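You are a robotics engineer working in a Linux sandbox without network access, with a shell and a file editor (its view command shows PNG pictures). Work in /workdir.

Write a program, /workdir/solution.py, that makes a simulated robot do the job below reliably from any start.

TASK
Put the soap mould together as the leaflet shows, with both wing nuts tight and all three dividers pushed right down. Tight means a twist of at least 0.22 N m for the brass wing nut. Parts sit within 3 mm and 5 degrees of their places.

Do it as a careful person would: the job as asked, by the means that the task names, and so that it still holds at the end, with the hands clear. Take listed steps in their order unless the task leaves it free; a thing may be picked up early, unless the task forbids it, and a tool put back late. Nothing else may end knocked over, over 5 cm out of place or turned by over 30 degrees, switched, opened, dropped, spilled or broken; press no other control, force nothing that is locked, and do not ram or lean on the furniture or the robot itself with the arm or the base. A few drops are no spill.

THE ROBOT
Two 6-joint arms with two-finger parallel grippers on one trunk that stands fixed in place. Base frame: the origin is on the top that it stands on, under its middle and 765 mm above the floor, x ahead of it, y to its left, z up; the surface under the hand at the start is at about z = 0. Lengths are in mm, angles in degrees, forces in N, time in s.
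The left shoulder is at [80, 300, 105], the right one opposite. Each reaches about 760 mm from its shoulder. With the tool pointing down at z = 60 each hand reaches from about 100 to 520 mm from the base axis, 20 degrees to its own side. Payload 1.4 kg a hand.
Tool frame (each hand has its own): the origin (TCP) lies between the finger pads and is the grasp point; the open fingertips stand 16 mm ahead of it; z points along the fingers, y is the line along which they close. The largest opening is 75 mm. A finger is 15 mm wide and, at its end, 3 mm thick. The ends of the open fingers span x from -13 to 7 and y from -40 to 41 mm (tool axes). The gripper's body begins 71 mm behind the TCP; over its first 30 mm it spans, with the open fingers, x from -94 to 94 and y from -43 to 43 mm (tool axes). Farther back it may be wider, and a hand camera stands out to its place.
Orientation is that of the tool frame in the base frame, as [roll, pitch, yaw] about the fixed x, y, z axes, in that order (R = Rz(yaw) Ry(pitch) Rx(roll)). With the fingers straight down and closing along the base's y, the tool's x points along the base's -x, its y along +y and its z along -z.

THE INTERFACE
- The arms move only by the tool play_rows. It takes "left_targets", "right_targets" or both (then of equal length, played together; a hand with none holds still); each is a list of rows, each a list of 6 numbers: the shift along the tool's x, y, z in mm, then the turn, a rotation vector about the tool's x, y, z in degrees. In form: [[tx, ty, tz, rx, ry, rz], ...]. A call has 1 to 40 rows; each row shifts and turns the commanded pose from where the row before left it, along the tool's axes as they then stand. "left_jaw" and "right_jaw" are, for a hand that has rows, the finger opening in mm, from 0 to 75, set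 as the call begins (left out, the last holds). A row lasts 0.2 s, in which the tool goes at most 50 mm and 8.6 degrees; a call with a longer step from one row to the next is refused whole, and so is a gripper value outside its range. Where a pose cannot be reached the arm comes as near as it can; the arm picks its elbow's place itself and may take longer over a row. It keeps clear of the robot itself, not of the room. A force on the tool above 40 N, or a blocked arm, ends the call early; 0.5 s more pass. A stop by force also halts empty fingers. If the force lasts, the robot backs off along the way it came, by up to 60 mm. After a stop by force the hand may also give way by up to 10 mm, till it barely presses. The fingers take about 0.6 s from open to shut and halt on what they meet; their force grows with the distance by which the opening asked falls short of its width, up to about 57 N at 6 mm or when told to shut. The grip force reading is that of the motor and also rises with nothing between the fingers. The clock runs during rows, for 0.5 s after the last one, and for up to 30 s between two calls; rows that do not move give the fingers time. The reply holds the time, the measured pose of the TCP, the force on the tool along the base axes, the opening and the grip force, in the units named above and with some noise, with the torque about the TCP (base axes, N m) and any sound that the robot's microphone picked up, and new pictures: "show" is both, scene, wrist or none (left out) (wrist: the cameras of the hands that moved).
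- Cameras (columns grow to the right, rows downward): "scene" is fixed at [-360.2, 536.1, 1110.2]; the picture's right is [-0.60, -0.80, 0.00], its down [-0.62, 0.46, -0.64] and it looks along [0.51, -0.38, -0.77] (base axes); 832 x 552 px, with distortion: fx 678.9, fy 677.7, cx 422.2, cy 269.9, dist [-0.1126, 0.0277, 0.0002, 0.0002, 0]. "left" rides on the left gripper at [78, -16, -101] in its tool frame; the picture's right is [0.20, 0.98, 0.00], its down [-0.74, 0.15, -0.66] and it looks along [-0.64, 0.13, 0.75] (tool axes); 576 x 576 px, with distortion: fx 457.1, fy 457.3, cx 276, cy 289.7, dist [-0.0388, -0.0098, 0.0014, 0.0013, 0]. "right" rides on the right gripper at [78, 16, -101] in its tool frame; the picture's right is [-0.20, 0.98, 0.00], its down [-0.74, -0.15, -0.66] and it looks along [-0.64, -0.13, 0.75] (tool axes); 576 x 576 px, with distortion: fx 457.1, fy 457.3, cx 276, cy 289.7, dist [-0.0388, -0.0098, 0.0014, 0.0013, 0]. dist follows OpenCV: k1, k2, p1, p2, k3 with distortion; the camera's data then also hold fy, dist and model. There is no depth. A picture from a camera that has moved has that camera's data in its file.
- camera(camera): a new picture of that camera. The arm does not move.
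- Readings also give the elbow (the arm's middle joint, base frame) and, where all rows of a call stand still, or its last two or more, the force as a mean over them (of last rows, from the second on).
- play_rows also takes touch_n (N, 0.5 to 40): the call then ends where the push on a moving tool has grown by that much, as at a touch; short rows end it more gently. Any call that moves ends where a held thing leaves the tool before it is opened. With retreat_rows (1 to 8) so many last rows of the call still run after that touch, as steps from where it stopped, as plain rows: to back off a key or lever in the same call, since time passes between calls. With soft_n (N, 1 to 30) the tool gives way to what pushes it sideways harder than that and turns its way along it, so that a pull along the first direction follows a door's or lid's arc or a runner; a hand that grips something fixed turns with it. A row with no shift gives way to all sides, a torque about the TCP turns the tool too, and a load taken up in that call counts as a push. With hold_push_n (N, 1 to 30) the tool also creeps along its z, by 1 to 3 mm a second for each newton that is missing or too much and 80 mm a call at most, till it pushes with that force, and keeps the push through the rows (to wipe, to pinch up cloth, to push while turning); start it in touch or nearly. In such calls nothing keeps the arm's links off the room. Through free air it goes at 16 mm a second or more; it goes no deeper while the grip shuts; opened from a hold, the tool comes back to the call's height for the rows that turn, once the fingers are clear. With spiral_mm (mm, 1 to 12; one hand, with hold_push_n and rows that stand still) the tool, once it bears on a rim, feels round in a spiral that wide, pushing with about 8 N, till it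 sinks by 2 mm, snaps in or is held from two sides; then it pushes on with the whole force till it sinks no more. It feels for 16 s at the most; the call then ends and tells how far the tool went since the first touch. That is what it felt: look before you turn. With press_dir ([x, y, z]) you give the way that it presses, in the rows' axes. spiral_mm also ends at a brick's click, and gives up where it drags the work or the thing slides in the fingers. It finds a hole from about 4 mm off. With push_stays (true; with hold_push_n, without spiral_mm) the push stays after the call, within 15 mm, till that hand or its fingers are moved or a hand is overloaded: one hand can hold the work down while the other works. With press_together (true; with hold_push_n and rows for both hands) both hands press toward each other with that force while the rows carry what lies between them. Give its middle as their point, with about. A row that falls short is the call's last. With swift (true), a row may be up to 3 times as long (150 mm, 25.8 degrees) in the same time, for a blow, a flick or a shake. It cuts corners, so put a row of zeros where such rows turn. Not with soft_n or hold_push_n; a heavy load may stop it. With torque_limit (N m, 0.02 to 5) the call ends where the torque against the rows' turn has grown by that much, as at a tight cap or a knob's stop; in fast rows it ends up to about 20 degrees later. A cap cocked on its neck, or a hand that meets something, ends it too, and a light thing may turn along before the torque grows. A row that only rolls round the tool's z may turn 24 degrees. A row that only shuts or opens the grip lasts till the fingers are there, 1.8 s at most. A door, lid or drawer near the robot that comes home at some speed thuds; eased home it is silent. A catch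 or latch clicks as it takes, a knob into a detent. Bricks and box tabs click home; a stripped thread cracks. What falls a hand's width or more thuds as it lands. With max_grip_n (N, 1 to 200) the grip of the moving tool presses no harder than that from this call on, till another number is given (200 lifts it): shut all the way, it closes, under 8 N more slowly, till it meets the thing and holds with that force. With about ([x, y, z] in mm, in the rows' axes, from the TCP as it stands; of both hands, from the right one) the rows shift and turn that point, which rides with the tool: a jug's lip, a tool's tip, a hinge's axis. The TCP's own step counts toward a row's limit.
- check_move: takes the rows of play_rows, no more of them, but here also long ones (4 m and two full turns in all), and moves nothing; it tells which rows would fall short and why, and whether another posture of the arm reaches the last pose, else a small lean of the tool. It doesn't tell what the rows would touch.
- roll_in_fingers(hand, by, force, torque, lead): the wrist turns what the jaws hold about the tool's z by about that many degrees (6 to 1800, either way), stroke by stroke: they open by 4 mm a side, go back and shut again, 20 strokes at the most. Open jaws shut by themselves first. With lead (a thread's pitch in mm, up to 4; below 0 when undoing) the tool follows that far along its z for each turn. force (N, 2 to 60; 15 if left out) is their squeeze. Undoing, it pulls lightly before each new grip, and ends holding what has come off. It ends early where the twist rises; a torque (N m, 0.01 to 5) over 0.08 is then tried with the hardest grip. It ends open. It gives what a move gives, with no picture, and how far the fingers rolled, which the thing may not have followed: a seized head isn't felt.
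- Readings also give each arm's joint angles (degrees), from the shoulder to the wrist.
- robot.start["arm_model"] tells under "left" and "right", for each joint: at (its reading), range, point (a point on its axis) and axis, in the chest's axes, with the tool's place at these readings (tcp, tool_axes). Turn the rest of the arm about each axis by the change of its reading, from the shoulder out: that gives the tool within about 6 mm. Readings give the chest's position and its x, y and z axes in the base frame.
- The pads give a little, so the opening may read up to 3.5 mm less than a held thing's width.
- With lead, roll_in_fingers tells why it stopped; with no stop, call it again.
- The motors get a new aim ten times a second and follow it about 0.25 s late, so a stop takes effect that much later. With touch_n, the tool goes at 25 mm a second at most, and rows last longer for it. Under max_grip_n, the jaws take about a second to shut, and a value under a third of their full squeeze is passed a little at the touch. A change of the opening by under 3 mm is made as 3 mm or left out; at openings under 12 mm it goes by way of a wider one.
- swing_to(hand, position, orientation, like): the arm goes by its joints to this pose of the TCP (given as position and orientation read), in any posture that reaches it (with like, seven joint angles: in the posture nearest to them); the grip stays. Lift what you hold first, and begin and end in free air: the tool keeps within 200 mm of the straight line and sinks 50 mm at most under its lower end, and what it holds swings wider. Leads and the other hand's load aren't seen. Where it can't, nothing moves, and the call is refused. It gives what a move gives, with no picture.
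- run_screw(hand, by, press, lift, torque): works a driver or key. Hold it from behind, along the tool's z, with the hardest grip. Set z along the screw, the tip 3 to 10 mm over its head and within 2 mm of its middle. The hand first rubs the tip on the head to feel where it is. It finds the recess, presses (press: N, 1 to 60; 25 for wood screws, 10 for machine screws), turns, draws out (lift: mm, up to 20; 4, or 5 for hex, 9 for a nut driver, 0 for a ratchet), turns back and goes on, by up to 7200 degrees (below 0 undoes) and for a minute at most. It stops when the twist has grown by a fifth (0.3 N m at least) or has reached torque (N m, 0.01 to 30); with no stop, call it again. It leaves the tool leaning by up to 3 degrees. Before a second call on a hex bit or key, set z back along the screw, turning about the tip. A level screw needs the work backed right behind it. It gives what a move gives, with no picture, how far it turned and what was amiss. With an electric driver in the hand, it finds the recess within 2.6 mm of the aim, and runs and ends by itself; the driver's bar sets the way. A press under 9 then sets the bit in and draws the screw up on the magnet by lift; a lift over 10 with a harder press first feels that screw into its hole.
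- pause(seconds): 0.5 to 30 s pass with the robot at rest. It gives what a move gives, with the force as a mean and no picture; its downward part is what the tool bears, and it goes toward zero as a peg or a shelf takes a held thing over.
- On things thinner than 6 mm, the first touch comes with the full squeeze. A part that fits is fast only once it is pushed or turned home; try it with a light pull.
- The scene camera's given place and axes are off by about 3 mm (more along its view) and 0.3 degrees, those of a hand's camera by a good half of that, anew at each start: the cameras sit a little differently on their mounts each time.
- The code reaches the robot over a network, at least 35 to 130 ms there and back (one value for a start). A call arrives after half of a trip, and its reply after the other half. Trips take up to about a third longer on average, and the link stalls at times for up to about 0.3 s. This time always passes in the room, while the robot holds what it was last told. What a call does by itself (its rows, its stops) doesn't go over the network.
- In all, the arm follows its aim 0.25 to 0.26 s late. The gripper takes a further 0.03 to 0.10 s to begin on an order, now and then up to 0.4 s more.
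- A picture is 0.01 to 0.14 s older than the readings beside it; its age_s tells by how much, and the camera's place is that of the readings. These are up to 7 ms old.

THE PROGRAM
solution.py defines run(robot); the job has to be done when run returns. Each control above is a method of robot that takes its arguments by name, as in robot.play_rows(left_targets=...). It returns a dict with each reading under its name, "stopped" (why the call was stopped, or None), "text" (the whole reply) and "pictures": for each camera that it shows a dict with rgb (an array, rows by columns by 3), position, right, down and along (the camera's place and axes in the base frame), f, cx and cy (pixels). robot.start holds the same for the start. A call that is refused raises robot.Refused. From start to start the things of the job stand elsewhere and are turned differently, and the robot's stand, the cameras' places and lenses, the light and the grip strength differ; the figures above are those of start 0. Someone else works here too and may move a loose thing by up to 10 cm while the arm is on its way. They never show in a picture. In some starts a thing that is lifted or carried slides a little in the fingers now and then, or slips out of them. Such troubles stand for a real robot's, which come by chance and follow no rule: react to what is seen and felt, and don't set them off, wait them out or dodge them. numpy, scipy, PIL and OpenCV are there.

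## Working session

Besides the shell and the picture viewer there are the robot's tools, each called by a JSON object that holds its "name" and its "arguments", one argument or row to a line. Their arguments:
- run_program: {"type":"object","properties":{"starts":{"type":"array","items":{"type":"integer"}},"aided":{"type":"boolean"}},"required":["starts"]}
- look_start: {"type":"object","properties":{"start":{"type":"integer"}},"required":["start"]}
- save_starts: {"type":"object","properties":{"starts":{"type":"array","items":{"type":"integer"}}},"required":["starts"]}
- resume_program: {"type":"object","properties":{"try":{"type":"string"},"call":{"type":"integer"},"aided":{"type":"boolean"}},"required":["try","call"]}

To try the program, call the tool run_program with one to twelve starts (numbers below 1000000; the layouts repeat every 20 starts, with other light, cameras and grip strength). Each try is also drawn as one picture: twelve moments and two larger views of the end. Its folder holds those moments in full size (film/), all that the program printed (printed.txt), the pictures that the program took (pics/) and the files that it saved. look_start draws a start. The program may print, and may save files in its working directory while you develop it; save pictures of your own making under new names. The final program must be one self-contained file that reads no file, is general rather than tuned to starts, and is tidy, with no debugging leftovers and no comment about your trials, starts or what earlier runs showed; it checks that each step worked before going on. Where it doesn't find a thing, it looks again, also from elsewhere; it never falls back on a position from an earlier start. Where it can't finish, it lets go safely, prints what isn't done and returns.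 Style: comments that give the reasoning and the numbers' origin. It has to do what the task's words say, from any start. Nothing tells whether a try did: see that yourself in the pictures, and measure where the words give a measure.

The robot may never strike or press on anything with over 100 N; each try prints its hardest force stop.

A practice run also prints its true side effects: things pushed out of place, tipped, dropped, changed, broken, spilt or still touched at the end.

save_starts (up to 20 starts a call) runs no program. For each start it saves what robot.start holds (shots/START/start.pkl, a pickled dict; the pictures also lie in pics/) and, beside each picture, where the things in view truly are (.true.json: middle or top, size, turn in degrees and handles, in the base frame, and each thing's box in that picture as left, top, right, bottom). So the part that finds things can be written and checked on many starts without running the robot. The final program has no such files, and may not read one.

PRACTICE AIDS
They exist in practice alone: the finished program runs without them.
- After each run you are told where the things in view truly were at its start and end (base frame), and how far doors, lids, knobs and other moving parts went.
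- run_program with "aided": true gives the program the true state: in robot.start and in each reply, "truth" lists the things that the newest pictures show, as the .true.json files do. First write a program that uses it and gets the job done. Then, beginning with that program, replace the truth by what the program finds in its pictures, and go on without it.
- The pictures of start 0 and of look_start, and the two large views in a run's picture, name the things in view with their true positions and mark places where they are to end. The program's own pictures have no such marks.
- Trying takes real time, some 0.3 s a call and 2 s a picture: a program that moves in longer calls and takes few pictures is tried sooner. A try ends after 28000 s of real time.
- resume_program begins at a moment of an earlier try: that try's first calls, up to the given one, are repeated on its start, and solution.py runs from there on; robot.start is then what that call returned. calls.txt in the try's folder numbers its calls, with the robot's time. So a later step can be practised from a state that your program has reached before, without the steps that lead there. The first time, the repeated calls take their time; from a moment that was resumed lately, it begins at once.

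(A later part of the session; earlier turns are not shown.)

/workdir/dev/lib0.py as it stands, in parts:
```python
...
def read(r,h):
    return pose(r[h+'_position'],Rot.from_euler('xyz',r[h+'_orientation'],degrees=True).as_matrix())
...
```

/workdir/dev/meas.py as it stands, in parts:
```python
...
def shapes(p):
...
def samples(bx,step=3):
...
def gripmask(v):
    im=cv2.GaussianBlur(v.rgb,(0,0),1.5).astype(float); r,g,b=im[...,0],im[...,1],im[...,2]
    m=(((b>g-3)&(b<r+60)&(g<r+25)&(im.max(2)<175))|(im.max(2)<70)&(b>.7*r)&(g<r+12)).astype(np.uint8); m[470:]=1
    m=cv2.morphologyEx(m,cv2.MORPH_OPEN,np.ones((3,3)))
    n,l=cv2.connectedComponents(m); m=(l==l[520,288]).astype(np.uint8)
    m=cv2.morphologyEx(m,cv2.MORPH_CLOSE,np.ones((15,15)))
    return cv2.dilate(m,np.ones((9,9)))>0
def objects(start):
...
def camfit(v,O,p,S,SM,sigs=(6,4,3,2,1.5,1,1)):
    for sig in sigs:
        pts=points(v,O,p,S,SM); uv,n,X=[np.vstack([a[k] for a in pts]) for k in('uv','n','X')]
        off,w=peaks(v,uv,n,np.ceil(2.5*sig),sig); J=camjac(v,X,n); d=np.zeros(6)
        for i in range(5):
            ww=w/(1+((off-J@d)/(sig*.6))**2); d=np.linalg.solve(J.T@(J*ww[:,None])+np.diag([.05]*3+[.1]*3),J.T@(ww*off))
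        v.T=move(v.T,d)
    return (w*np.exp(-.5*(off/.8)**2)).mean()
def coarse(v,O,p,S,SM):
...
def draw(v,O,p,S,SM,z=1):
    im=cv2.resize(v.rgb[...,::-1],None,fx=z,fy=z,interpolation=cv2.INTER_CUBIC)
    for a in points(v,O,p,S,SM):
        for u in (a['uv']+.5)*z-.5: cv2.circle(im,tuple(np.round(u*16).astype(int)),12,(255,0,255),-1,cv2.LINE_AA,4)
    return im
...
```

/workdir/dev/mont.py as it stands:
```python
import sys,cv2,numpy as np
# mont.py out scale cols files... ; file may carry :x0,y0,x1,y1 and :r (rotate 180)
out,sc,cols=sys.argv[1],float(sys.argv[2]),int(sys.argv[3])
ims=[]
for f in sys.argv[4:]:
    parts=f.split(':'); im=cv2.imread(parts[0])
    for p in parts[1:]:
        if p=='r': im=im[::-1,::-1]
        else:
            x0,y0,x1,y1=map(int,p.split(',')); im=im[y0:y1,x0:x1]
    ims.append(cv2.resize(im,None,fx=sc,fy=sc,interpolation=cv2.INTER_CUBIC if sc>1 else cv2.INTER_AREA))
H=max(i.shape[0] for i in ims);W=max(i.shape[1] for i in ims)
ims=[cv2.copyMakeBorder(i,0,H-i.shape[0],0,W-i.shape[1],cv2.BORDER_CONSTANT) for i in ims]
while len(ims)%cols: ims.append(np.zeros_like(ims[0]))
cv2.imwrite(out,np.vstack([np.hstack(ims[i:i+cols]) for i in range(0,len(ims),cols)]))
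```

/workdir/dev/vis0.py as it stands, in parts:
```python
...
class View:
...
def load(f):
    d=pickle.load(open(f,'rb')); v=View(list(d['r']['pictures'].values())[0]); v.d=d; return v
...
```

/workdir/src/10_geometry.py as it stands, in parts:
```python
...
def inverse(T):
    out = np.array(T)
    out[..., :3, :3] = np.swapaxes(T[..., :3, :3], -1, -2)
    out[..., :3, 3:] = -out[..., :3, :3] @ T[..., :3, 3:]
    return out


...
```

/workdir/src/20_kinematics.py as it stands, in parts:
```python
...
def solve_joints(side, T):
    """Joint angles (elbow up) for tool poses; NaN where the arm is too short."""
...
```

```bash
cd /workdir && cat > dev/a1.py <<'EOF'
import sys,pickle; sys.path.insert(0,'/workdir')
exec(open('/workdir/src/10_geometry.py').read()+open('/workdir/src/20_kinematics.py').read())
np.set_printoptions(precision=2,suppress=True,linewidth=200)
L=pickle.load(open(sys.argv[1],'rb'))
T0=[l for l in L if l['tag']=='still'][0]['cmd']
def err(A,B): return np.r_[A[:3,3]-B[:3,3],np.degrees(Rotation.from_matrix(A[:3,:3]@B[:3,:3].T).as_rotvec())]
for ax in range(3):
    S=[l for l in L if l['tag']=='step%d'%ax]
    print(ax,' '.join('%.1f:%.1f'%((l['cmd']-T0)[ax,3],(l['read']-T0)[ax,3]) for l in S))
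for l in L:
    t=l['tag']
    if t in('still','back','dither'): print(t,err(l['read'],T0),solve_joints(1,l['read'])-solve_joints(1,T0),l['r']['left_force'])
    if t=='loop': print(t,err(l['read'],l['goal']))
    if t in('press','lift'): print(t,l['cmd'][2,3].round(1),err(l['read'],l['cmd']),l['r']['left_force'],l['r']['left_wrist_torque'],l['r']['stopped'])
print(L[-1]['r']['text'])
p=[l['pic'] for l in L if 'pic' in l][0];print({k:v for k,v in p.items() if k!='rgb'})
EOF
python3 dev/a1.py runs/005_start0/log.pkl
```

```text
0 0.5:-1.4 1.0:-0.4 1.5:0.6 2.0:1.4 2.5:1.4 3.0:1.4 2.5:1.4 2.0:1.4 1.5:0.9 1.0:0.9 0.5:0.1 0.0:-1.0 -0.5:-1.0 -1.0:-1.5 -1.5:-1.5 -2.0:-2.5 -2.5:-3.0 -3.0:-3.8 -2.5:-3.8 -2.0:-3.4 -1.5:-2.3 -1.0:-2.5 -0.5:-1.5 0.0:-1.4
1 0.5:0.2 1.0:-0.2 1.5:0.2 2.0:1.0 2.5:1.4 3.0:1.4 2.5:1.4 2.0:0.9 1.5:1.0 1.0:1.0 0.5:0.4 0.0:0.4 -0.5:-0.4 -1.0:-1.2 -1.5:-1.8 -2.0:-2.3 -2.5:-2.8 -3.0:-2.8 -2.5:-2.8 -2.0:-2.8 -1.5:-2.6 -1.0:-1.9 -0.5:-1.2 0.0:-0.5
2 0.5:-0.5 1.0:0.5 1.5:0.5 2.0:1.3 2.5:1.3 3.0:2.4 2.5:2.4 2.0:2.2 1.5:2.5 1.0:1.9 0.5:1.9 0.0:0.6 -0.5:0.3 -1.0:-0.2 -1.5:-1.2 -2.0:-1.9 -2.5:-2.2 -3.0:-2.2 -2.5:-2.2 -2.0:-2.2 -1.5:-2.1 -1.0:-2.1 -0.5:-1.0 0.0:0.9
still [-1.4   0.6   0.8  -0.27  0.36 -0.06] [-0.08 -0.3   0.24  0.08 -0.46 -0.08] [-2.9, 3.8, -2.8]
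still [-1.4   0.6   0.8  -0.27  0.36 -0.06] [-0.08 -0.3   0.24  0.08 -0.46 -0.08] [-2.6, 4.7, -2.8]
still [-1.4   0.6   0.8  -0.27  0.36 -0.06] [-0.08 -0.3   0.24  0.08 -0.46 -0.08] [-3.7, 3.8, -1.7]
back [-0.5  -0.5   0.   -0.13  0.18 -0.13] [ 0.01  0.02 -0.04  0.03 -0.23 -0.09] [4.3, -4.5, 2.2]
dither [ 0.6   0.2   1.1  -0.2  -0.04  0.2 ] [-0.14 -0.1  -0.12  0.04 -0.08  0.07] [-1.6, 1.5, -1.8]
back [-1.1 -0.2  0.2  0.  -0.  -0.2] [ 0.16 -0.13  0.14 -0.01 -0.01 -0.04] [5.5, -4.9, 3.1]
dither [-0.9   0.1   0.1  -0.08 -0.11  0.01] [ 0.11 -0.3   0.41 -0.25  0.06  0.12] [0.0, -1.3, 0.0]
back [ 0.6   0.9  -0.4   0.45 -0.22  0.04] [ 0.04  0.13 -0.07  0.16  0.46  0.03] [4.1, -3.9, 3.3]
dither [ 0.    0.3   0.8  -0.08 -0.12  0.21] [-0.02 -0.18  0.07 -0.04  0.07  0.19] [0.6, -1.2, 0.2]
back [ 0.   -0.3  -0.8   0.08  0.11  0.09] [ 0.    0.18 -0.08  0.02 -0.03  0.1 ] [4.5, -5.9, 2.2]
dither [-0.1   0.3   0.4  -0.1  -0.02  0.2 ] [-0.04 -0.15  0.12 -0.07 -0.03  0.16] [2.3, -4.7, 1.5]
back [ 0.6   0.    1.    0.25 -0.26 -0.36] [ 0.1   0.15 -0.43  0.34  0.32 -0.3 ] [4.0, -4.2, 1.2]
dither [ 0.2  -0.1   1.4   0.03 -0.2   0.03] [ 0.06 -0.01 -0.31  0.22  0.19  0.07] [2.1, -1.0, 1.5]
loop [-1.03  0.03 -0.47  0.    0.4  -0.18]
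loop [-0.73 -0.07 -0.37  0.02  0.31 -0.06]
loop [ 0.27  0.23  0.43  0.11 -0.18  0.11]
loop [ 0.57  0.03 -0.67  0.01 -0.2   0.01]
loop [ 0.57  0.13  0.23 -0.07 -0.31  0.02]
loop [ 0.57 -0.07  0.53 -0.09 -0.22  0.01]
loop [ 0.55 -0.2   0.58 -0.14 -0.18  0.01]
loop [ 0.55  0.1   0.88  0.05 -0.14  0.01]
loop [-1.05  0.6  -1.82  0.25  0.4   0.03]
loop [-0.45 -0.8   0.18 -0.    0.15 -0.04]
loop [-0.55  0.1  -0.32 -0.    0.15 -0.04]
loop [-0.15  0.6  -0.82  0.08  0.26  0.05]
loop [ 0.36 -0.53 -0.04 -0.37 -0.09  0.2 ]
loop [-0.24 -0.83  1.36 -0.23 -0.26  0.13]
loop [ 0.36 -0.33 -0.34  0.14 -0.1   0.21]
loop [-0.04  1.17 -0.74  0.23  0.01 -0.1 ]
loop [-0.74 -0.03 -0.84  0.23  0.01 -0.2 ]
loop [ 0.76 -0.63  1.76 -0.27 -0.07 -0.1 ]
loop [ 0.22  0.62  0.44 -0.03 -0.08 -0.19]
loop [ 0.42  0.12 -0.06  0.07 -0.07 -0.29]
loop [ 0.42  0.12 -0.06  0.07 -0.07 -0.29]
loop [-0.48  0.22 -0.46 -0.07  0.11  0.49]
loop [-0.28 -0.78  0.54 -0.05  0.01  0.4 ]
loop [-0.28  1.02 -1.46  0.13  0.15  0.09]
press 54.0 [-0.7  -0.1   3.4  -0.1  -0.02  0.5 ] [-0.3, -0.2, 1.7] [-0.02, 0.06, 0.05] None
press 53.0 [-0.9  -0.3   3.1  -0.1  -0.02  0.4 ] [0.1, -0.5, 2.3] [0.0, 0.03, 0.02] None
press 52.0 [-0.7  -0.2   3.4  -0.08 -0.12  0.51] [-0.2, -0.5, 1.7] [0.01, 0.06, 0.03] None
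press 51.0 [-1.2  0.1  2.   0.  -0.   0.4] [0.6, -0.4, 1.0] [0.01, 0.08, 0.02] None
press 50.0 [-0.8   0.5   2.1  -0.08 -0.12  0.51] [-0.3, 0.1, 2.6] [0.01, 0.03, 0.03] None
press 49.0 [-0.5   0.3   2.4  -0.08 -0.12  0.51] [0.1, 0.1, 1.6] [-0.02, 0.04, 0.03] None
press 48.0 [-0.6  -0.2   2.3  -0.08 -0.12  0.41] [-0.1, -0.6, 1.9] [-0.01, 0.02, 0.01] None
press 47.0 [-0.4  -0.1   2.8  -0.08 -0.12  0.51] [-1.2, 0.7, 1.2] [0.04, 0.05, 0.02] None
press 46.0 [-0.3  -0.1   2.3  -0.08 -0.12  0.51] [-0.7, 0.3, 1.4] [-0.02, 0.02, 0.03] None
press 45.0 [-0.3  -0.2   1.6  -0.08 -0.12  0.41] [-0.2, -1.4, 2.3] [0.02, 0.03, 0.01] None
press 44.0 [-0.5  -0.8   1.9  -0.08 -0.12  0.41] [-0.5, -0.6, 0.7] [0.03, 0.02, 0.04] None
press 43.0 [-0.2  -0.8   1.9  -0.08 -0.12  0.41] [-0.8, -0.1, 0.8] [0.01, 0.02, 0.05] None
press 42.0 [-0.9 -1.   1.4  0.  -0.   0.3] [-0.3, 0.9, 0.5] [-0.01, 0.02, -0.01] None
press 41.0 [-0.5  -0.7   1.5  -0.08 -0.12  0.41] [-0.8, 0.6, 1.3] [0.0, 0.06, 0.02] None
press 40.0 [-0.6  -1.3   1.7  -0.08 -0.12  0.31] [-1.4, 1.1, 1.4] [0.0, 0.06, -0.01] None
press 39.0 [-1.1 -0.4  1.1  0.  -0.   0.3] [0.8, -1.4, 1.5] [0.0, 0.03, 0.05] None
press 38.0 [-1.1 -0.5  1.6  0.  -0.   0.3] [-0.3, -0.5, 1.6] [0.01, 0.07, 0.02] None
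press 37.0 [-0.9  -0.4   1.7  -0.08 -0.12  0.41] [0.9, -0.2, 2.1] [0.01, 0.05, 0.02] None
press 36.0 [-1.   -0.5   2.4  -0.1  -0.02  0.4 ] [1.1, -2.0, 4.3] [0.08, 0.01, 0.02] None
press 35.0 [-0.8 -0.2  3.3  0.  -0.   0.4] [2.5, -4.4, 7.6] [0.06, 0.09, 0.03] None
press 34.0 [-1.2 -0.6  4.2  0.  -0.   0.3] [1.9, -1.8, 8.3] [-0.05, 0.0, 0.0] None
press 33.0 [-1.1  -0.5   4.8  -0.08 -0.12  0.31] [2.2, -3.6, 11.8] [0.06, 0.12, 0.02] None
press 32.0 [-1.1  -0.5   5.8  -0.08 -0.12  0.31] [1.5, -2.8, 11.9] [0.05, 0.12, -0.01] None
press 31.0 [-1.3 -0.6  6.5  0.  -0.   0.3] [-1.0, 0.2, 13.0] [-0.05, 0.0, -0.01] None
press 30.0 [-0.8  -0.1   7.3  -0.08 -0.12  0.41] [2.2, -2.3, 17.1] [0.05, 0.03, 0.0] None
press 29.0 [-1.1  -0.1   8.2  -0.08 -0.12  0.41] [0.2, -1.5, 18.4] [0.04, 0.11, 0.02] None
press 28.0 [-0.7   0.2   9.1  -0.18 -0.13  0.41] [0.4, -2.2, 17.0] [0.14, 0.04, 0.0] None
press 27.0 [-1.2  -0.    9.9  -0.26 -0.25  0.33] [0.9, -1.6, 19.7] [0.11, 0.1, -0.02] None
press 26.0 [-1.6  -0.1  10.7  -0.36 -0.27  0.33] [0.4, -1.5, 22.6] [0.05, 0.11, -0.06] None
press 25.0 [-1.6  -0.3  11.6  -0.26 -0.25  0.33] [-1.9, 1.2, 22.8] [0.0, 0.03, -0.06] None
press 24.0 [-1.6  -0.3  12.6  -0.26 -0.25  0.33] [-2.4, 1.6, 22.9] [0.02, 0.09, -0.01] None
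press 23.0 [-1.9  -0.   13.2  -0.16 -0.23  0.33] [-0.5, 1.6, 24.3] [0.02, 0.05, -0.03] None
press 22.0 [-2.4   1.2  12.6   0.02 -0.1   0.41] [-0.9, 0.3, 25.3] [0.08, 0.1, -0.05] None
press 21.0 [-2.4   1.6  13.    0.13 -0.18  0.43] [-2.8, 1.1, 26.0] [0.04, -0.03, -0.02] None
press 20.0 [-2.6   1.6  13.    0.21 -0.06  0.41] [-1.5, 1.2, 27.3] [-0.02, 0.08, -0.03] None
press 19.0 [-2.8   1.7  13.7   0.21 -0.06  0.41] [-1.1, 0.5, 27.0] [0.06, 0.11, -0.06] None
press 18.0 [-3.1   1.8  13.1   0.3   0.05  0.4 ] [-2.3, 1.3, 28.2] [-0.07, 0.03, -0.07] None
press 17.0 [-3.1   2.   13.9   0.39  0.07  0.4 ] [-0.5, 0.9, 30.8] [0.09, 0.09, -0.02] None
lift 18.5 [-2.9   1.8  13.    0.31 -0.04  0.41] [-1.6, 0.8, 27.6] [0.03, 0.04, -0.04] None
lift 20.0 [-2.    1.6  12.9   0.13 -0.18  0.43] [-2.9, 0.5, 27.1] [0.04, -0.05, 0.01] None
lift 21.5 [-1.8   0.9  12.6   0.04 -0.19  0.43] [-2.2, 2.1, 25.8] [-0.02, 0.04, -0.05] None
lift 23.0 [-1.9   0.7  12.2  -0.05 -0.31  0.44] [-2.2, 1.3, 25.4] [-0.03, 0.02, -0.02] None
lift 24.5 [-1.1   0.6  11.6  -0.13 -0.43  0.46] [-2.2, 1.6, 24.6] [0.09, 0.01, -0.04] None
lift 26.0 [-1.7  -0.2  10.6  -0.13 -0.43  0.36] [-2.3, 2.6, 21.5] [-0.01, -0.01, -0.02] None
lift 27.5 [-1.4  -0.1   9.3  -0.14 -0.33  0.44] [-2.2, 2.2, 19.8] [0.01, -0.02, -0.04] None
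lift 29.0 [-1.2  -0.    8.1  -0.14 -0.33  0.44] [-2.1, 3.1, 17.3] [-0.03, 0.02, -0.01] None
lift 30.5 [-0.7  -0.    6.7  -0.05 -0.31  0.44] [-3.6, 3.0, 14.5] [0.04, 0.01, 0.02] None
lift 32.0 [-1.4  -0.6   5.7  -0.05 -0.31  0.34] [-1.3, 0.6, 13.3] [0.08, 0.08, 0.0] None
lift 33.5 [-1.   -0.5   4.4   0.03 -0.19  0.33] [-2.8, 3.1, 7.9] [0.02, 0.0, 0.0] None
lift 35.0 [-1.   -0.5   3.2   0.05 -0.29  0.44] [-1.4, 1.4, 5.1] [0.01, 0.08, 0.04] None
time_s: 176.5
left_position: [295.6, 9.6, 132.1]
left_orientation: [179.6, 8.2, 100.3]
left_force: [-4.2, 5.1, -3.2]
left_wrist_torque: [-0.04, -0.06, 0.01]
left_opening: 0.0
left_grip_force: 42.9
left_joint angles: [52.5, 24.8, 0.0, 71.7, 75.9, 86.6, -26.9]
left_elbow: [140.0, 196.0, 345.1]
right_position: [396.8, -297.4, 132.0]
right_orientation: [179.7, -0.1, 179.7]
right_force: [-0.1, -0.6, 1.1]
right_wrist_torque: [-0.02, 0.01, -0.04]
right_opening: 75.0
right_grip_force: 0.1
right_joint angles: [0.2, 24.8, 0.0, 72.7, 82.6, 89.7, 0.5]
right_elbow: [190.8, -299.0, 345.0]
left joints allow a turn about the tool's z of: [90.0, -150.0]
chest position: [0.1, -0.0, 105.0]
chest axes: [[1.0, 0.0, 0.0], [0.0, 1.0, 0.0], [0.0, 0.0, 1.0]]
{'position': array([262. ,  96.2, 134.8]), 'right': array([ 0.93,  0.37, -0.03]), 'down': array([ 0.26, -0.6 ,  0.75]), 'along': array([ 0.27, -0.71, -0.66]), 'f': 457.1, 'cx': 276.0, 'cy': 289.7, 'fy': 457.3, 'dist': array([-0.04, -0.01,  0.  ,  0.  ,  0.  ]), 'model': 'radial', 'age_s': 0.043}
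```

```bash
cd /workdir && cat > dev/a2.py <<'EOF'
exec(open('/workdir/dev/a1.py').read().split('for ax in range(3)')[0])
q0=solve_joints(1,T0)
for l in [l for l in L if l['tag']=='step0']+[l for l in L if l['tag']=='step1'][:14]:
    print(solve_joints(1,l['cmd'])-q0,solve_joints(1,l['read'])-q0,np.array(l['r']['left_joint angles'])[[0,1,3,4,5,6]],l['r']['left_force'])
sys.path.insert(0,'/workdir/dev')
import meas as M
st=pickle.load(open('/workdir/dev/bundle.pkl','rb'));print(st.keys())
p=st['p'];S=M.shapes(p);SM={k:M.samples(b) for k,b in S.items()};O=M.objects(0)[:1]
prev=None
for l in L:
    if 'pic' in l:
        v=M.View(l['pic']);v.mask=M.gripmask(v)
        if prev is None: q=M.coarse(v,O,p,S,SM)
        else: v.T=prev[0]@inverse(prev[1])@v.Tread; q=M.camfit(v,O,p,S,SM)
        prev=(v.T,v.Tread); C=inverse(l['read'])@v.Tread; Tt=v.T@inverse(C)
        print(round(q,2),l['r']['left_force'][2],l['read'][:3,3],Tt[:3,3],err(Tt,l['read']))
EOF
OPENBLAS_NUM_THREADS=1 python3 dev/a2.py runs/005_start0/log.pkl
```

```text
[-0.06  0.08 -0.11  0.04 -0.01 -0.06] [-0.08 -0.3   0.24  0.08 -0.46 -0.08] [ 52.4  24.3  72.7  75.8  85.9 -27.4] [-3.1, 4.5, -2.2]
[-0.12  0.16 -0.23  0.08 -0.01 -0.12] [-0.19 -0.28  0.13  0.02 -0.42 -0.08] [ 52.3  24.4  72.5  75.9  85.9 -27.4] [-3.1, 4.2, -2.0]
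[-0.17  0.24 -0.34  0.12 -0.02 -0.17] [-0.2   0.06 -0.33  0.07 -0.46 -0.08] [ 52.3  24.7  72.1  75.9  85.9 -27.4] [-4.6, 5.0, -2.8]
[-0.23  0.31 -0.45  0.15 -0.03 -0.23] [-0.18  0.24 -0.52  0.15 -0.19 -0.07] [ 52.3  24.8  72.   75.9  86.1 -27.4] [-3.0, 3.4, -2.9]
[-0.29  0.39 -0.57  0.19 -0.04 -0.29] [-0.18  0.24 -0.52  0.15 -0.19 -0.07] [ 52.3  24.8  72.   75.9  86.1 -27.4] [-3.5, 3.2, -2.7]
[-0.35  0.47 -0.68  0.23 -0.04 -0.35] [-0.18  0.24 -0.52  0.15 -0.19 -0.07] [ 52.3  24.8  72.   75.9  86.1 -27.4] [-3.4, 3.0, -1.8]
[-0.29  0.39 -0.57  0.19 -0.04 -0.29] [-0.18  0.24 -0.52  0.15 -0.19 -0.07] [ 52.3  24.8  72.   75.9  86.1 -27.4] [-2.8, 4.4, -3.2]
[-0.23  0.31 -0.45  0.15 -0.03 -0.23] [-0.18  0.24 -0.52  0.15 -0.19 -0.07] [ 52.3  24.8  72.   75.9  86.1 -27.4] [-2.2, 4.3, -2.6]
[-0.17  0.24 -0.34  0.12 -0.02 -0.17] [-0.1   0.21 -0.52  0.18 -0.19 -0.09] [ 52.4  24.8  72.   75.9  86.1 -27.4] [-0.5, 0.4, -0.8]
[-0.12  0.16 -0.23  0.08 -0.01 -0.12] [-0.1   0.21 -0.52  0.18 -0.19 -0.09] [ 52.4  24.8  72.   75.9  86.1 -27.4] [-1.4, 0.7, -0.2]
[-0.06  0.08 -0.11  0.04 -0.01 -0.06] [ 0.01  0.14 -0.3   0.12 -0.15 -0.09] [ 52.4  24.8  72.2  75.9  86.1 -27.4] [3.0, -2.6, 1.8]
[0. 0. 0. 0. 0. 0.] [-0.   -0.12  0.34 -0.03 -0.13 -0.01] [ 52.5  24.6  72.7  75.8  86.1 -27.4] [4.2, -3.9, 2.1]
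[ 0.06 -0.08  0.11 -0.04  0.01  0.06] [-0.   -0.12  0.34 -0.03 -0.13 -0.01] [ 52.5  24.6  72.7  75.8  86.1 -27.4] [3.3, -2.6, 1.4]
[ 0.12 -0.16  0.22 -0.08  0.01  0.12] [ 0.07 -0.17  0.34  0.01 -0.14 -0.04] [ 52.5  24.5  72.8  75.8  86.1 -27.4] [3.6, -2.9, 2.3]
[ 0.18 -0.23  0.34 -0.11  0.02  0.17] [ 0.07 -0.17  0.34  0.01 -0.14 -0.04] [ 52.5  24.5  72.8  75.8  86.1 -27.4] [4.4, -4.4, 1.6]
[ 0.23 -0.31  0.45 -0.15  0.03  0.23] [ 0.19 -0.32  0.51 -0.01 -0.13 -0.02] [ 52.6  24.4  72.9  75.8  86.1 -27.3] [4.3, -4.2, 1.8]
[ 0.29 -0.39  0.56 -0.19  0.04  0.29] [ 0.28 -0.37  0.56 -0.1  -0.17  0.08] [ 52.7  24.3  72.9  75.8  86.1 -27.3] [1.3, -1.6, 0.6]
[ 0.35 -0.47  0.67 -0.23  0.04  0.35] [ 0.33 -0.44  0.83 -0.18 -0.2   0.12] [ 52.8  24.3  73.2  75.7  86.1 -27.2] [3.7, -4.3, 2.1]
[ 0.29 -0.39  0.56 -0.19  0.04  0.29] [ 0.33 -0.44  0.83 -0.18 -0.2   0.12] [ 52.8  24.3  73.2  75.7  86.1 -27.2] [3.2, -3.9, 0.8]
[ 0.23 -0.31  0.45 -0.15  0.03  0.23] [ 0.26 -0.43  0.83 -0.18 -0.2   0.14] [ 52.7  24.3  73.2  75.7  86.1 -27.2] [2.5, -2.2, 0.7]
[ 0.18 -0.23  0.34 -0.11  0.02  0.17] [ 0.16 -0.35  0.54 -0.11 -0.17  0.06] [ 52.6  24.3  73.   75.7  86.1 -27.2] [-3.2, 4.1, -3.2]
[ 0.12 -0.16  0.22 -0.08  0.01  0.12] [ 0.19 -0.36  0.55 -0.11 -0.17  0.09] [ 52.7  24.3  73.   75.7  86.1 -27.2] [1.6, 0.6, 0.0]
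[ 0.06 -0.08  0.11 -0.04  0.01  0.06] [ 0.07 -0.25  0.35 -0.1  -0.21  0.07] [ 52.6  24.4  72.8  75.7  86.1 -27.2] [-2.9, 4.0, -1.5]
[0. 0. 0. 0. 0. 0.] [ 0.05 -0.25  0.33 -0.08 -0.22  0.05] [ 52.5  24.4  72.8  75.7  86.1 -27.2] [-2.9, 3.3, -1.1]
[-0.04 -0.1   0.14 -0.04 -0.01 -0.04] [ 0.05 -0.25  0.33 -0.08 -0.22  0.05] [ 52.5  24.4  72.8  75.7  86.1 -27.2] [-3.0, 3.5, -1.5]
[-0.09 -0.2   0.28 -0.08 -0.01 -0.09] [ 0.04 -0.31  0.13 -0.05 -0.22  0.05] [ 52.5  24.4  72.5  75.8  86.1 -27.2] [-2.3, 3.6, -2.0]
[-0.13 -0.3   0.43 -0.12 -0.02 -0.13] [-0.05 -0.33  0.16 -0.05 -0.22  0.06] [ 52.4  24.4  72.5  75.8  86.1 -27.2] [-0.5, 0.4, -0.2]
[-0.18 -0.39  0.57 -0.16 -0.02 -0.18] [ 0.01 -0.34  0.53 -0.1  -0.16  0.1 ] [ 52.4  24.3  73.   75.7  86.1 -27.2] [-1.3, 1.5, -2.2]
[-0.22 -0.49  0.71 -0.2  -0.03 -0.22] [-0.11 -0.41  0.52 -0.11 -0.21  0.08] [ 52.3  24.3  72.9  75.7  86.1 -27.3] [2.4, -3.7, 1.6]
[-0.27 -0.59  0.85 -0.24 -0.03 -0.27] [-0.11 -0.41  0.52 -0.11 -0.21  0.08] [ 52.3  24.3  72.9  75.7  86.1 -27.3] [2.4, -3.3, 2.0]
[-0.22 -0.49  0.71 -0.2  -0.03 -0.22] [-0.11 -0.41  0.52 -0.11 -0.21  0.08] [ 52.3  24.3  72.9  75.7  86.1 -27.3] [1.8, -4.7, 1.5]
[-0.18 -0.39  0.57 -0.16 -0.02 -0.18] [-0.04 -0.35  0.43 -0.08 -0.22  0.06] [ 52.5  24.3  72.8  75.7  86.1 -27.2] [-1.7, 2.4, -1.2]
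[-0.13 -0.3   0.43 -0.12 -0.02 -0.13] [-0.06 -0.35  0.43 -0.08 -0.22  0.04] [ 52.4  24.3  72.9  75.7  86.1 -27.2] [2.0, -2.6, 1.1]
[-0.09 -0.2   0.28 -0.08 -0.01 -0.09] [-0.06 -0.35  0.43 -0.08 -0.22  0.04] [ 52.4  24.3  72.9  75.7  86.1 -27.2] [1.0, -2.8, 1.5]
[-0.04 -0.1   0.14 -0.04 -0.01 -0.04] [ 0.03 -0.28  0.33 -0.05 -0.22  0.03] [ 52.5  24.3  72.8  75.7  86.1 -27.2] [-2.0, 2.7, -1.4]
[0. 0. 0. 0. 0. 0.] [ 0.03 -0.28  0.33 -0.05 -0.22  0.03] [ 52.5  24.3  72.8  75.7  86.1 -27.2] [-2.7, 2.9, -2.4]
[ 0.04  0.1  -0.14  0.04  0.01  0.04] [ 0.14 -0.27  0.22 -0.08 -0.18  0.05] [ 52.6  24.4  72.7  75.7  86.1 -27.2] [-2.4, 4.3, -2.5]
[ 0.09  0.2  -0.29  0.08  0.01  0.09] [ 0.14 -0.14 -0.02 -0.07 -0.22  0.06] [ 52.6  24.5  72.4  75.7  86.1 -27.2] [-3.9, 5.9, -3.7]
dict_keys(['p', 'OB', 'cams'])
0.74 2.3 [293.7  10.8  46.6] [290.28  12.71  47.54] [-3.42  1.91  0.94 -0.32  0.59 -0.06]
0.76 0.5 [293.1  10.   43.4] [290.02  12.48  44.24] [-3.08  2.48  0.84 -0.34  0.61  0.05]
0.75 1.5 [292.9  10.6  40.1] [289.83  12.63  40.67] [-3.07  2.03  0.57 -0.31  0.64  0.03]
0.75 4.3 [293.   10.5  38.4] [289.85  12.86  39.41] [-3.15  2.36  1.01 -0.38  0.52 -0.02]
0.76 11.8 [292.9  10.5  37.8] [290.01  12.64  39.23] [-2.89  2.14  1.43 -0.45  0.46  0.01]
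0.76 17.1 [293.2  10.9  37.3] [290.01  12.71  39.23] [-3.19  1.81  1.93 -0.51  0.41 -0.05]
0.75 19.7 [292.8  11.   36.9] [290.04  12.8   39.69] [-2.76  1.8   2.79 -0.58  0.36 -0.02]
0.76 22.9 [292.4  10.7  36.6] [290.09  12.82  39.89] [-2.31  2.12  3.29 -0.62  0.33  0.05]
0.72 26.0 [291.6  12.6  34. ] [289.37  17.64  39.44] [-2.23  5.04  5.44 -0.97 -0.04 -0.09]
0.7 28.2 [290.9  12.8  31.1] [288.86  26.13  39.32] [-2.04 13.33  8.22 -1.32 -0.29 -0.04]
```

```bash
cd /workdir && cat >> dev/a2.py <<'EOF'
        import cv2; cv2.imwrite('/workdir/v/t_%d.png'%round(l['cmd'][2,3]),M.draw(v,O,p,S,SM))
print({k:round(v,1) for k,v in p.items() if k in('bt','gd','gy','gw','gl','sx','st','sr','BL','BW')})
EOF
OPENBLAS_NUM_THREADS=1 python3 dev/a2.py runs/005_start0/log.pkl | tail -1; ls v/t_*; python3 dev/mont.py v/a.png 1 3 v/t_36.png v/t_24.png v/t_18.png; cat dev/finger.py
```

```text
{'bt': np.float64(19.0), 'gy': np.float64(51.3), 'gw': np.float64(12.7), 'gl': np.float64(241.8), 'gd': 4.0, 'sx': np.float64(122.5), 'sr': 3.8, 'st': 92, 'BL': np.float64(280.1), 'BW': np.float64(169.5)}
v/t_18.png
v/t_21.png
v/t_24.png
v/t_27.png
v/t_30.png
v/t_33.png
v/t_36.png
v/t_39.png
v/t_42.png
v/t_45.png
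from meas import *
from scipy.optimize import least_squares
Z=np.array([16,14,8,0,-10,-20,-35,-50.])
x0=np.r_[[5,7,7.5,8,8,8,8,8.],[-5,-8,-13,-18,-23,-29,-38,-52.],[1.5,2.9,4,5.6,7.3,11,17,22.],[0,0,.3,.7,1.2,1.7,2.4,3.]]
data=[]
for s in range(20):
    d=pickle.load(open(f'/workdir/shots/{s}/start.pkl','rb'))
    for h in('left','right'):
        v=View(d['pictures'][h]); v.T=inv(read(d,h))@v.T; data.append([v,(s,h),d[h+'_opening']])
for f in sorted(glob.glob('/workdir/runs/004_start22/[12]*.pkl')):
    v=load(f);h=v.d['hand'];r=v.d['last']['r'];v.T=inv(read(r,h))@v.T;data+=[[v,(22,h),r[h+'_opening']]]*3
keys=sorted({k for _,k,_ in data}); zs=np.arange(-45,14.1,1.)
def curvesF(x,op,camy):
    xf_,xb,t,yi=[np.interp(-zs,-Z,a) for a in x.reshape(4,-1)]; out=[]
    for s in(-1,1):
        out.append(np.c_[xf_,s*(op/2+t),zs])
        if op>20 or s*camy>0: out.append(np.c_[xb if op/2>s*camy+3 else xf_,s*(op/2+yi),zs])
    return out
def P(x,op,camy): return np.vstack(curvesF(x,op,camy))
x=x0.copy();M={k:np.zeros(3) for k in keys}
for sig in(10,8,6,4,3,2,1.5,1.5):
    rows=[]
    for v,k,op in data:
        T=move(v.T,np.r_[M[k],0,0,0]);cy=v.T[1,3];cs=curvesF(x,op,cy);X=np.vstack(cs);uv=v.proj(X,T)
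        t=np.vstack([np.gradient(v.proj(c,T),axis=0) for c in cs]);t/=np.linalg.norm(t,axis=1)[:,None];n=np.c_[-t[:,1],t[:,0]]
        s,g=profile(v,uv,n,np.ceil(2.5*sig)); j=(g*np.exp(-.5*(s/sig/1.5)**2)).argmax(1); off0=s[j]
        off,w=peaks(v,uv+n*off0[:,None],n,2,1);off+=off0; w=w*(uv[:,1]<460)*(uv[:,0]>10)*(uv[:,0]<565)*(g.max(1)>15)
        Jx=np.array([((v.proj(P(x+1e-2*e,op,cy),T)-uv)*n).sum(1)*100 for e in np.eye(len(x))]).T
        Jm=np.zeros((len(X),3*len(keys)));i=keys.index(k)
        for a in range(3): Jm[:,3*i+a]=((v.proj(X,move(T,np.eye(6)[a]*1e-2))-uv)*n).sum(1)*100
        rows.append((np.c_[Jx,Jm],off,w))
    A,b,w=[np.concatenate(a) for a in zip(*rows)];d=np.zeros(A.shape[1]);m=np.hstack([M[k] for k in keys])
    for it in range(5):
        ww=w/(1+((b-A@d)/(.5*sig))**2);pr=np.r_[np.full(len(x),.5),np.full(len(m),1.)]
        d=np.linalg.solve(A.T@(A*ww[:,None])+np.diag(pr),A.T@(ww*b)-np.r_[0*x,m])
    x+=d[:len(x)]
    for i,k in enumerate(keys): M[k]+=d[len(x)+3*i:][:3]
    print(sig,np.median(np.abs(b[w>.5])).round(2),end='; ')
print('\n',x.reshape(4,-1).round(1)); m=np.array([M[k] for k in keys]);print(m.mean(0),m.std(0))
for h in('left','right'):
    C=np.array([v.T[:3,3] for v,k,_ in data[:40] if k[1]==h]);m=np.array([M[k] for v,k,_ in data[:40] if k[1]==h]);print(h,C.mean(0).round(1),C.std(0).round(2),(C+m).mean(0).round(1),(C+m).std(0).round(2))
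ims=[]
for v,k,op in (data[0],data[40+3*2],data[40+3*4],data[40+3*9]):
    im=v.rgb[...,::-1].copy()
    for u in v.proj(P(x,op,v.T[1,3]),move(v.T,np.r_[M[k],0,0,0])): cv2.circle(im,tuple(np.round(u*16).astype(int)),14,(255,0,255),-1,cv2.LINE_AA,4)
    ims.append(im[150:])
cv2.imwrite('/workdir/v/a.png',np.vstack([np.hstack(ims[:2]),np.hstack(ims[2:])]))
```

View /workdir/v/a.png

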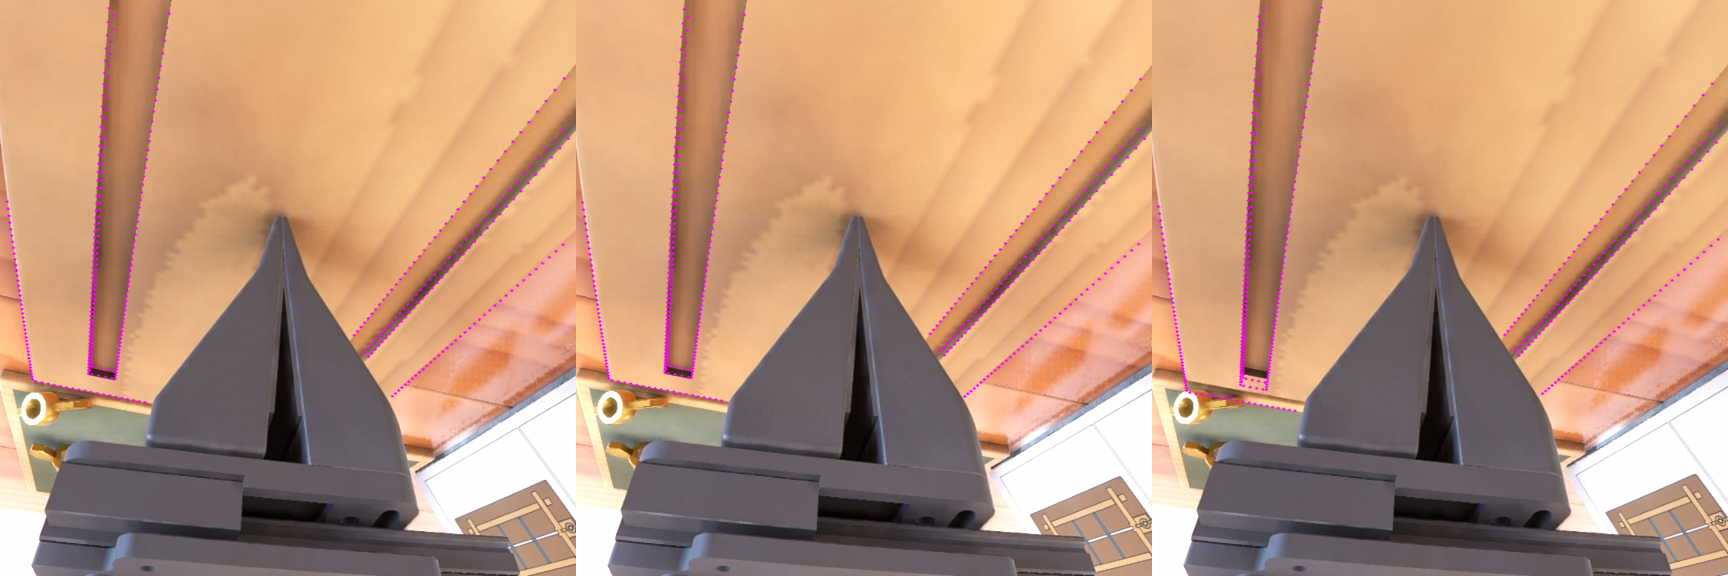

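```bash
cd /workdir
r=runs/004_start22; python3 dev/mont.py v/a.png 0.85 3 $r/01_side.png:r $r/02_side.png:r $r/03_side.png:r $r/04_back.png:r $r/05_back.png:r $r/10_jl75.png
```

```text
(no output)
```

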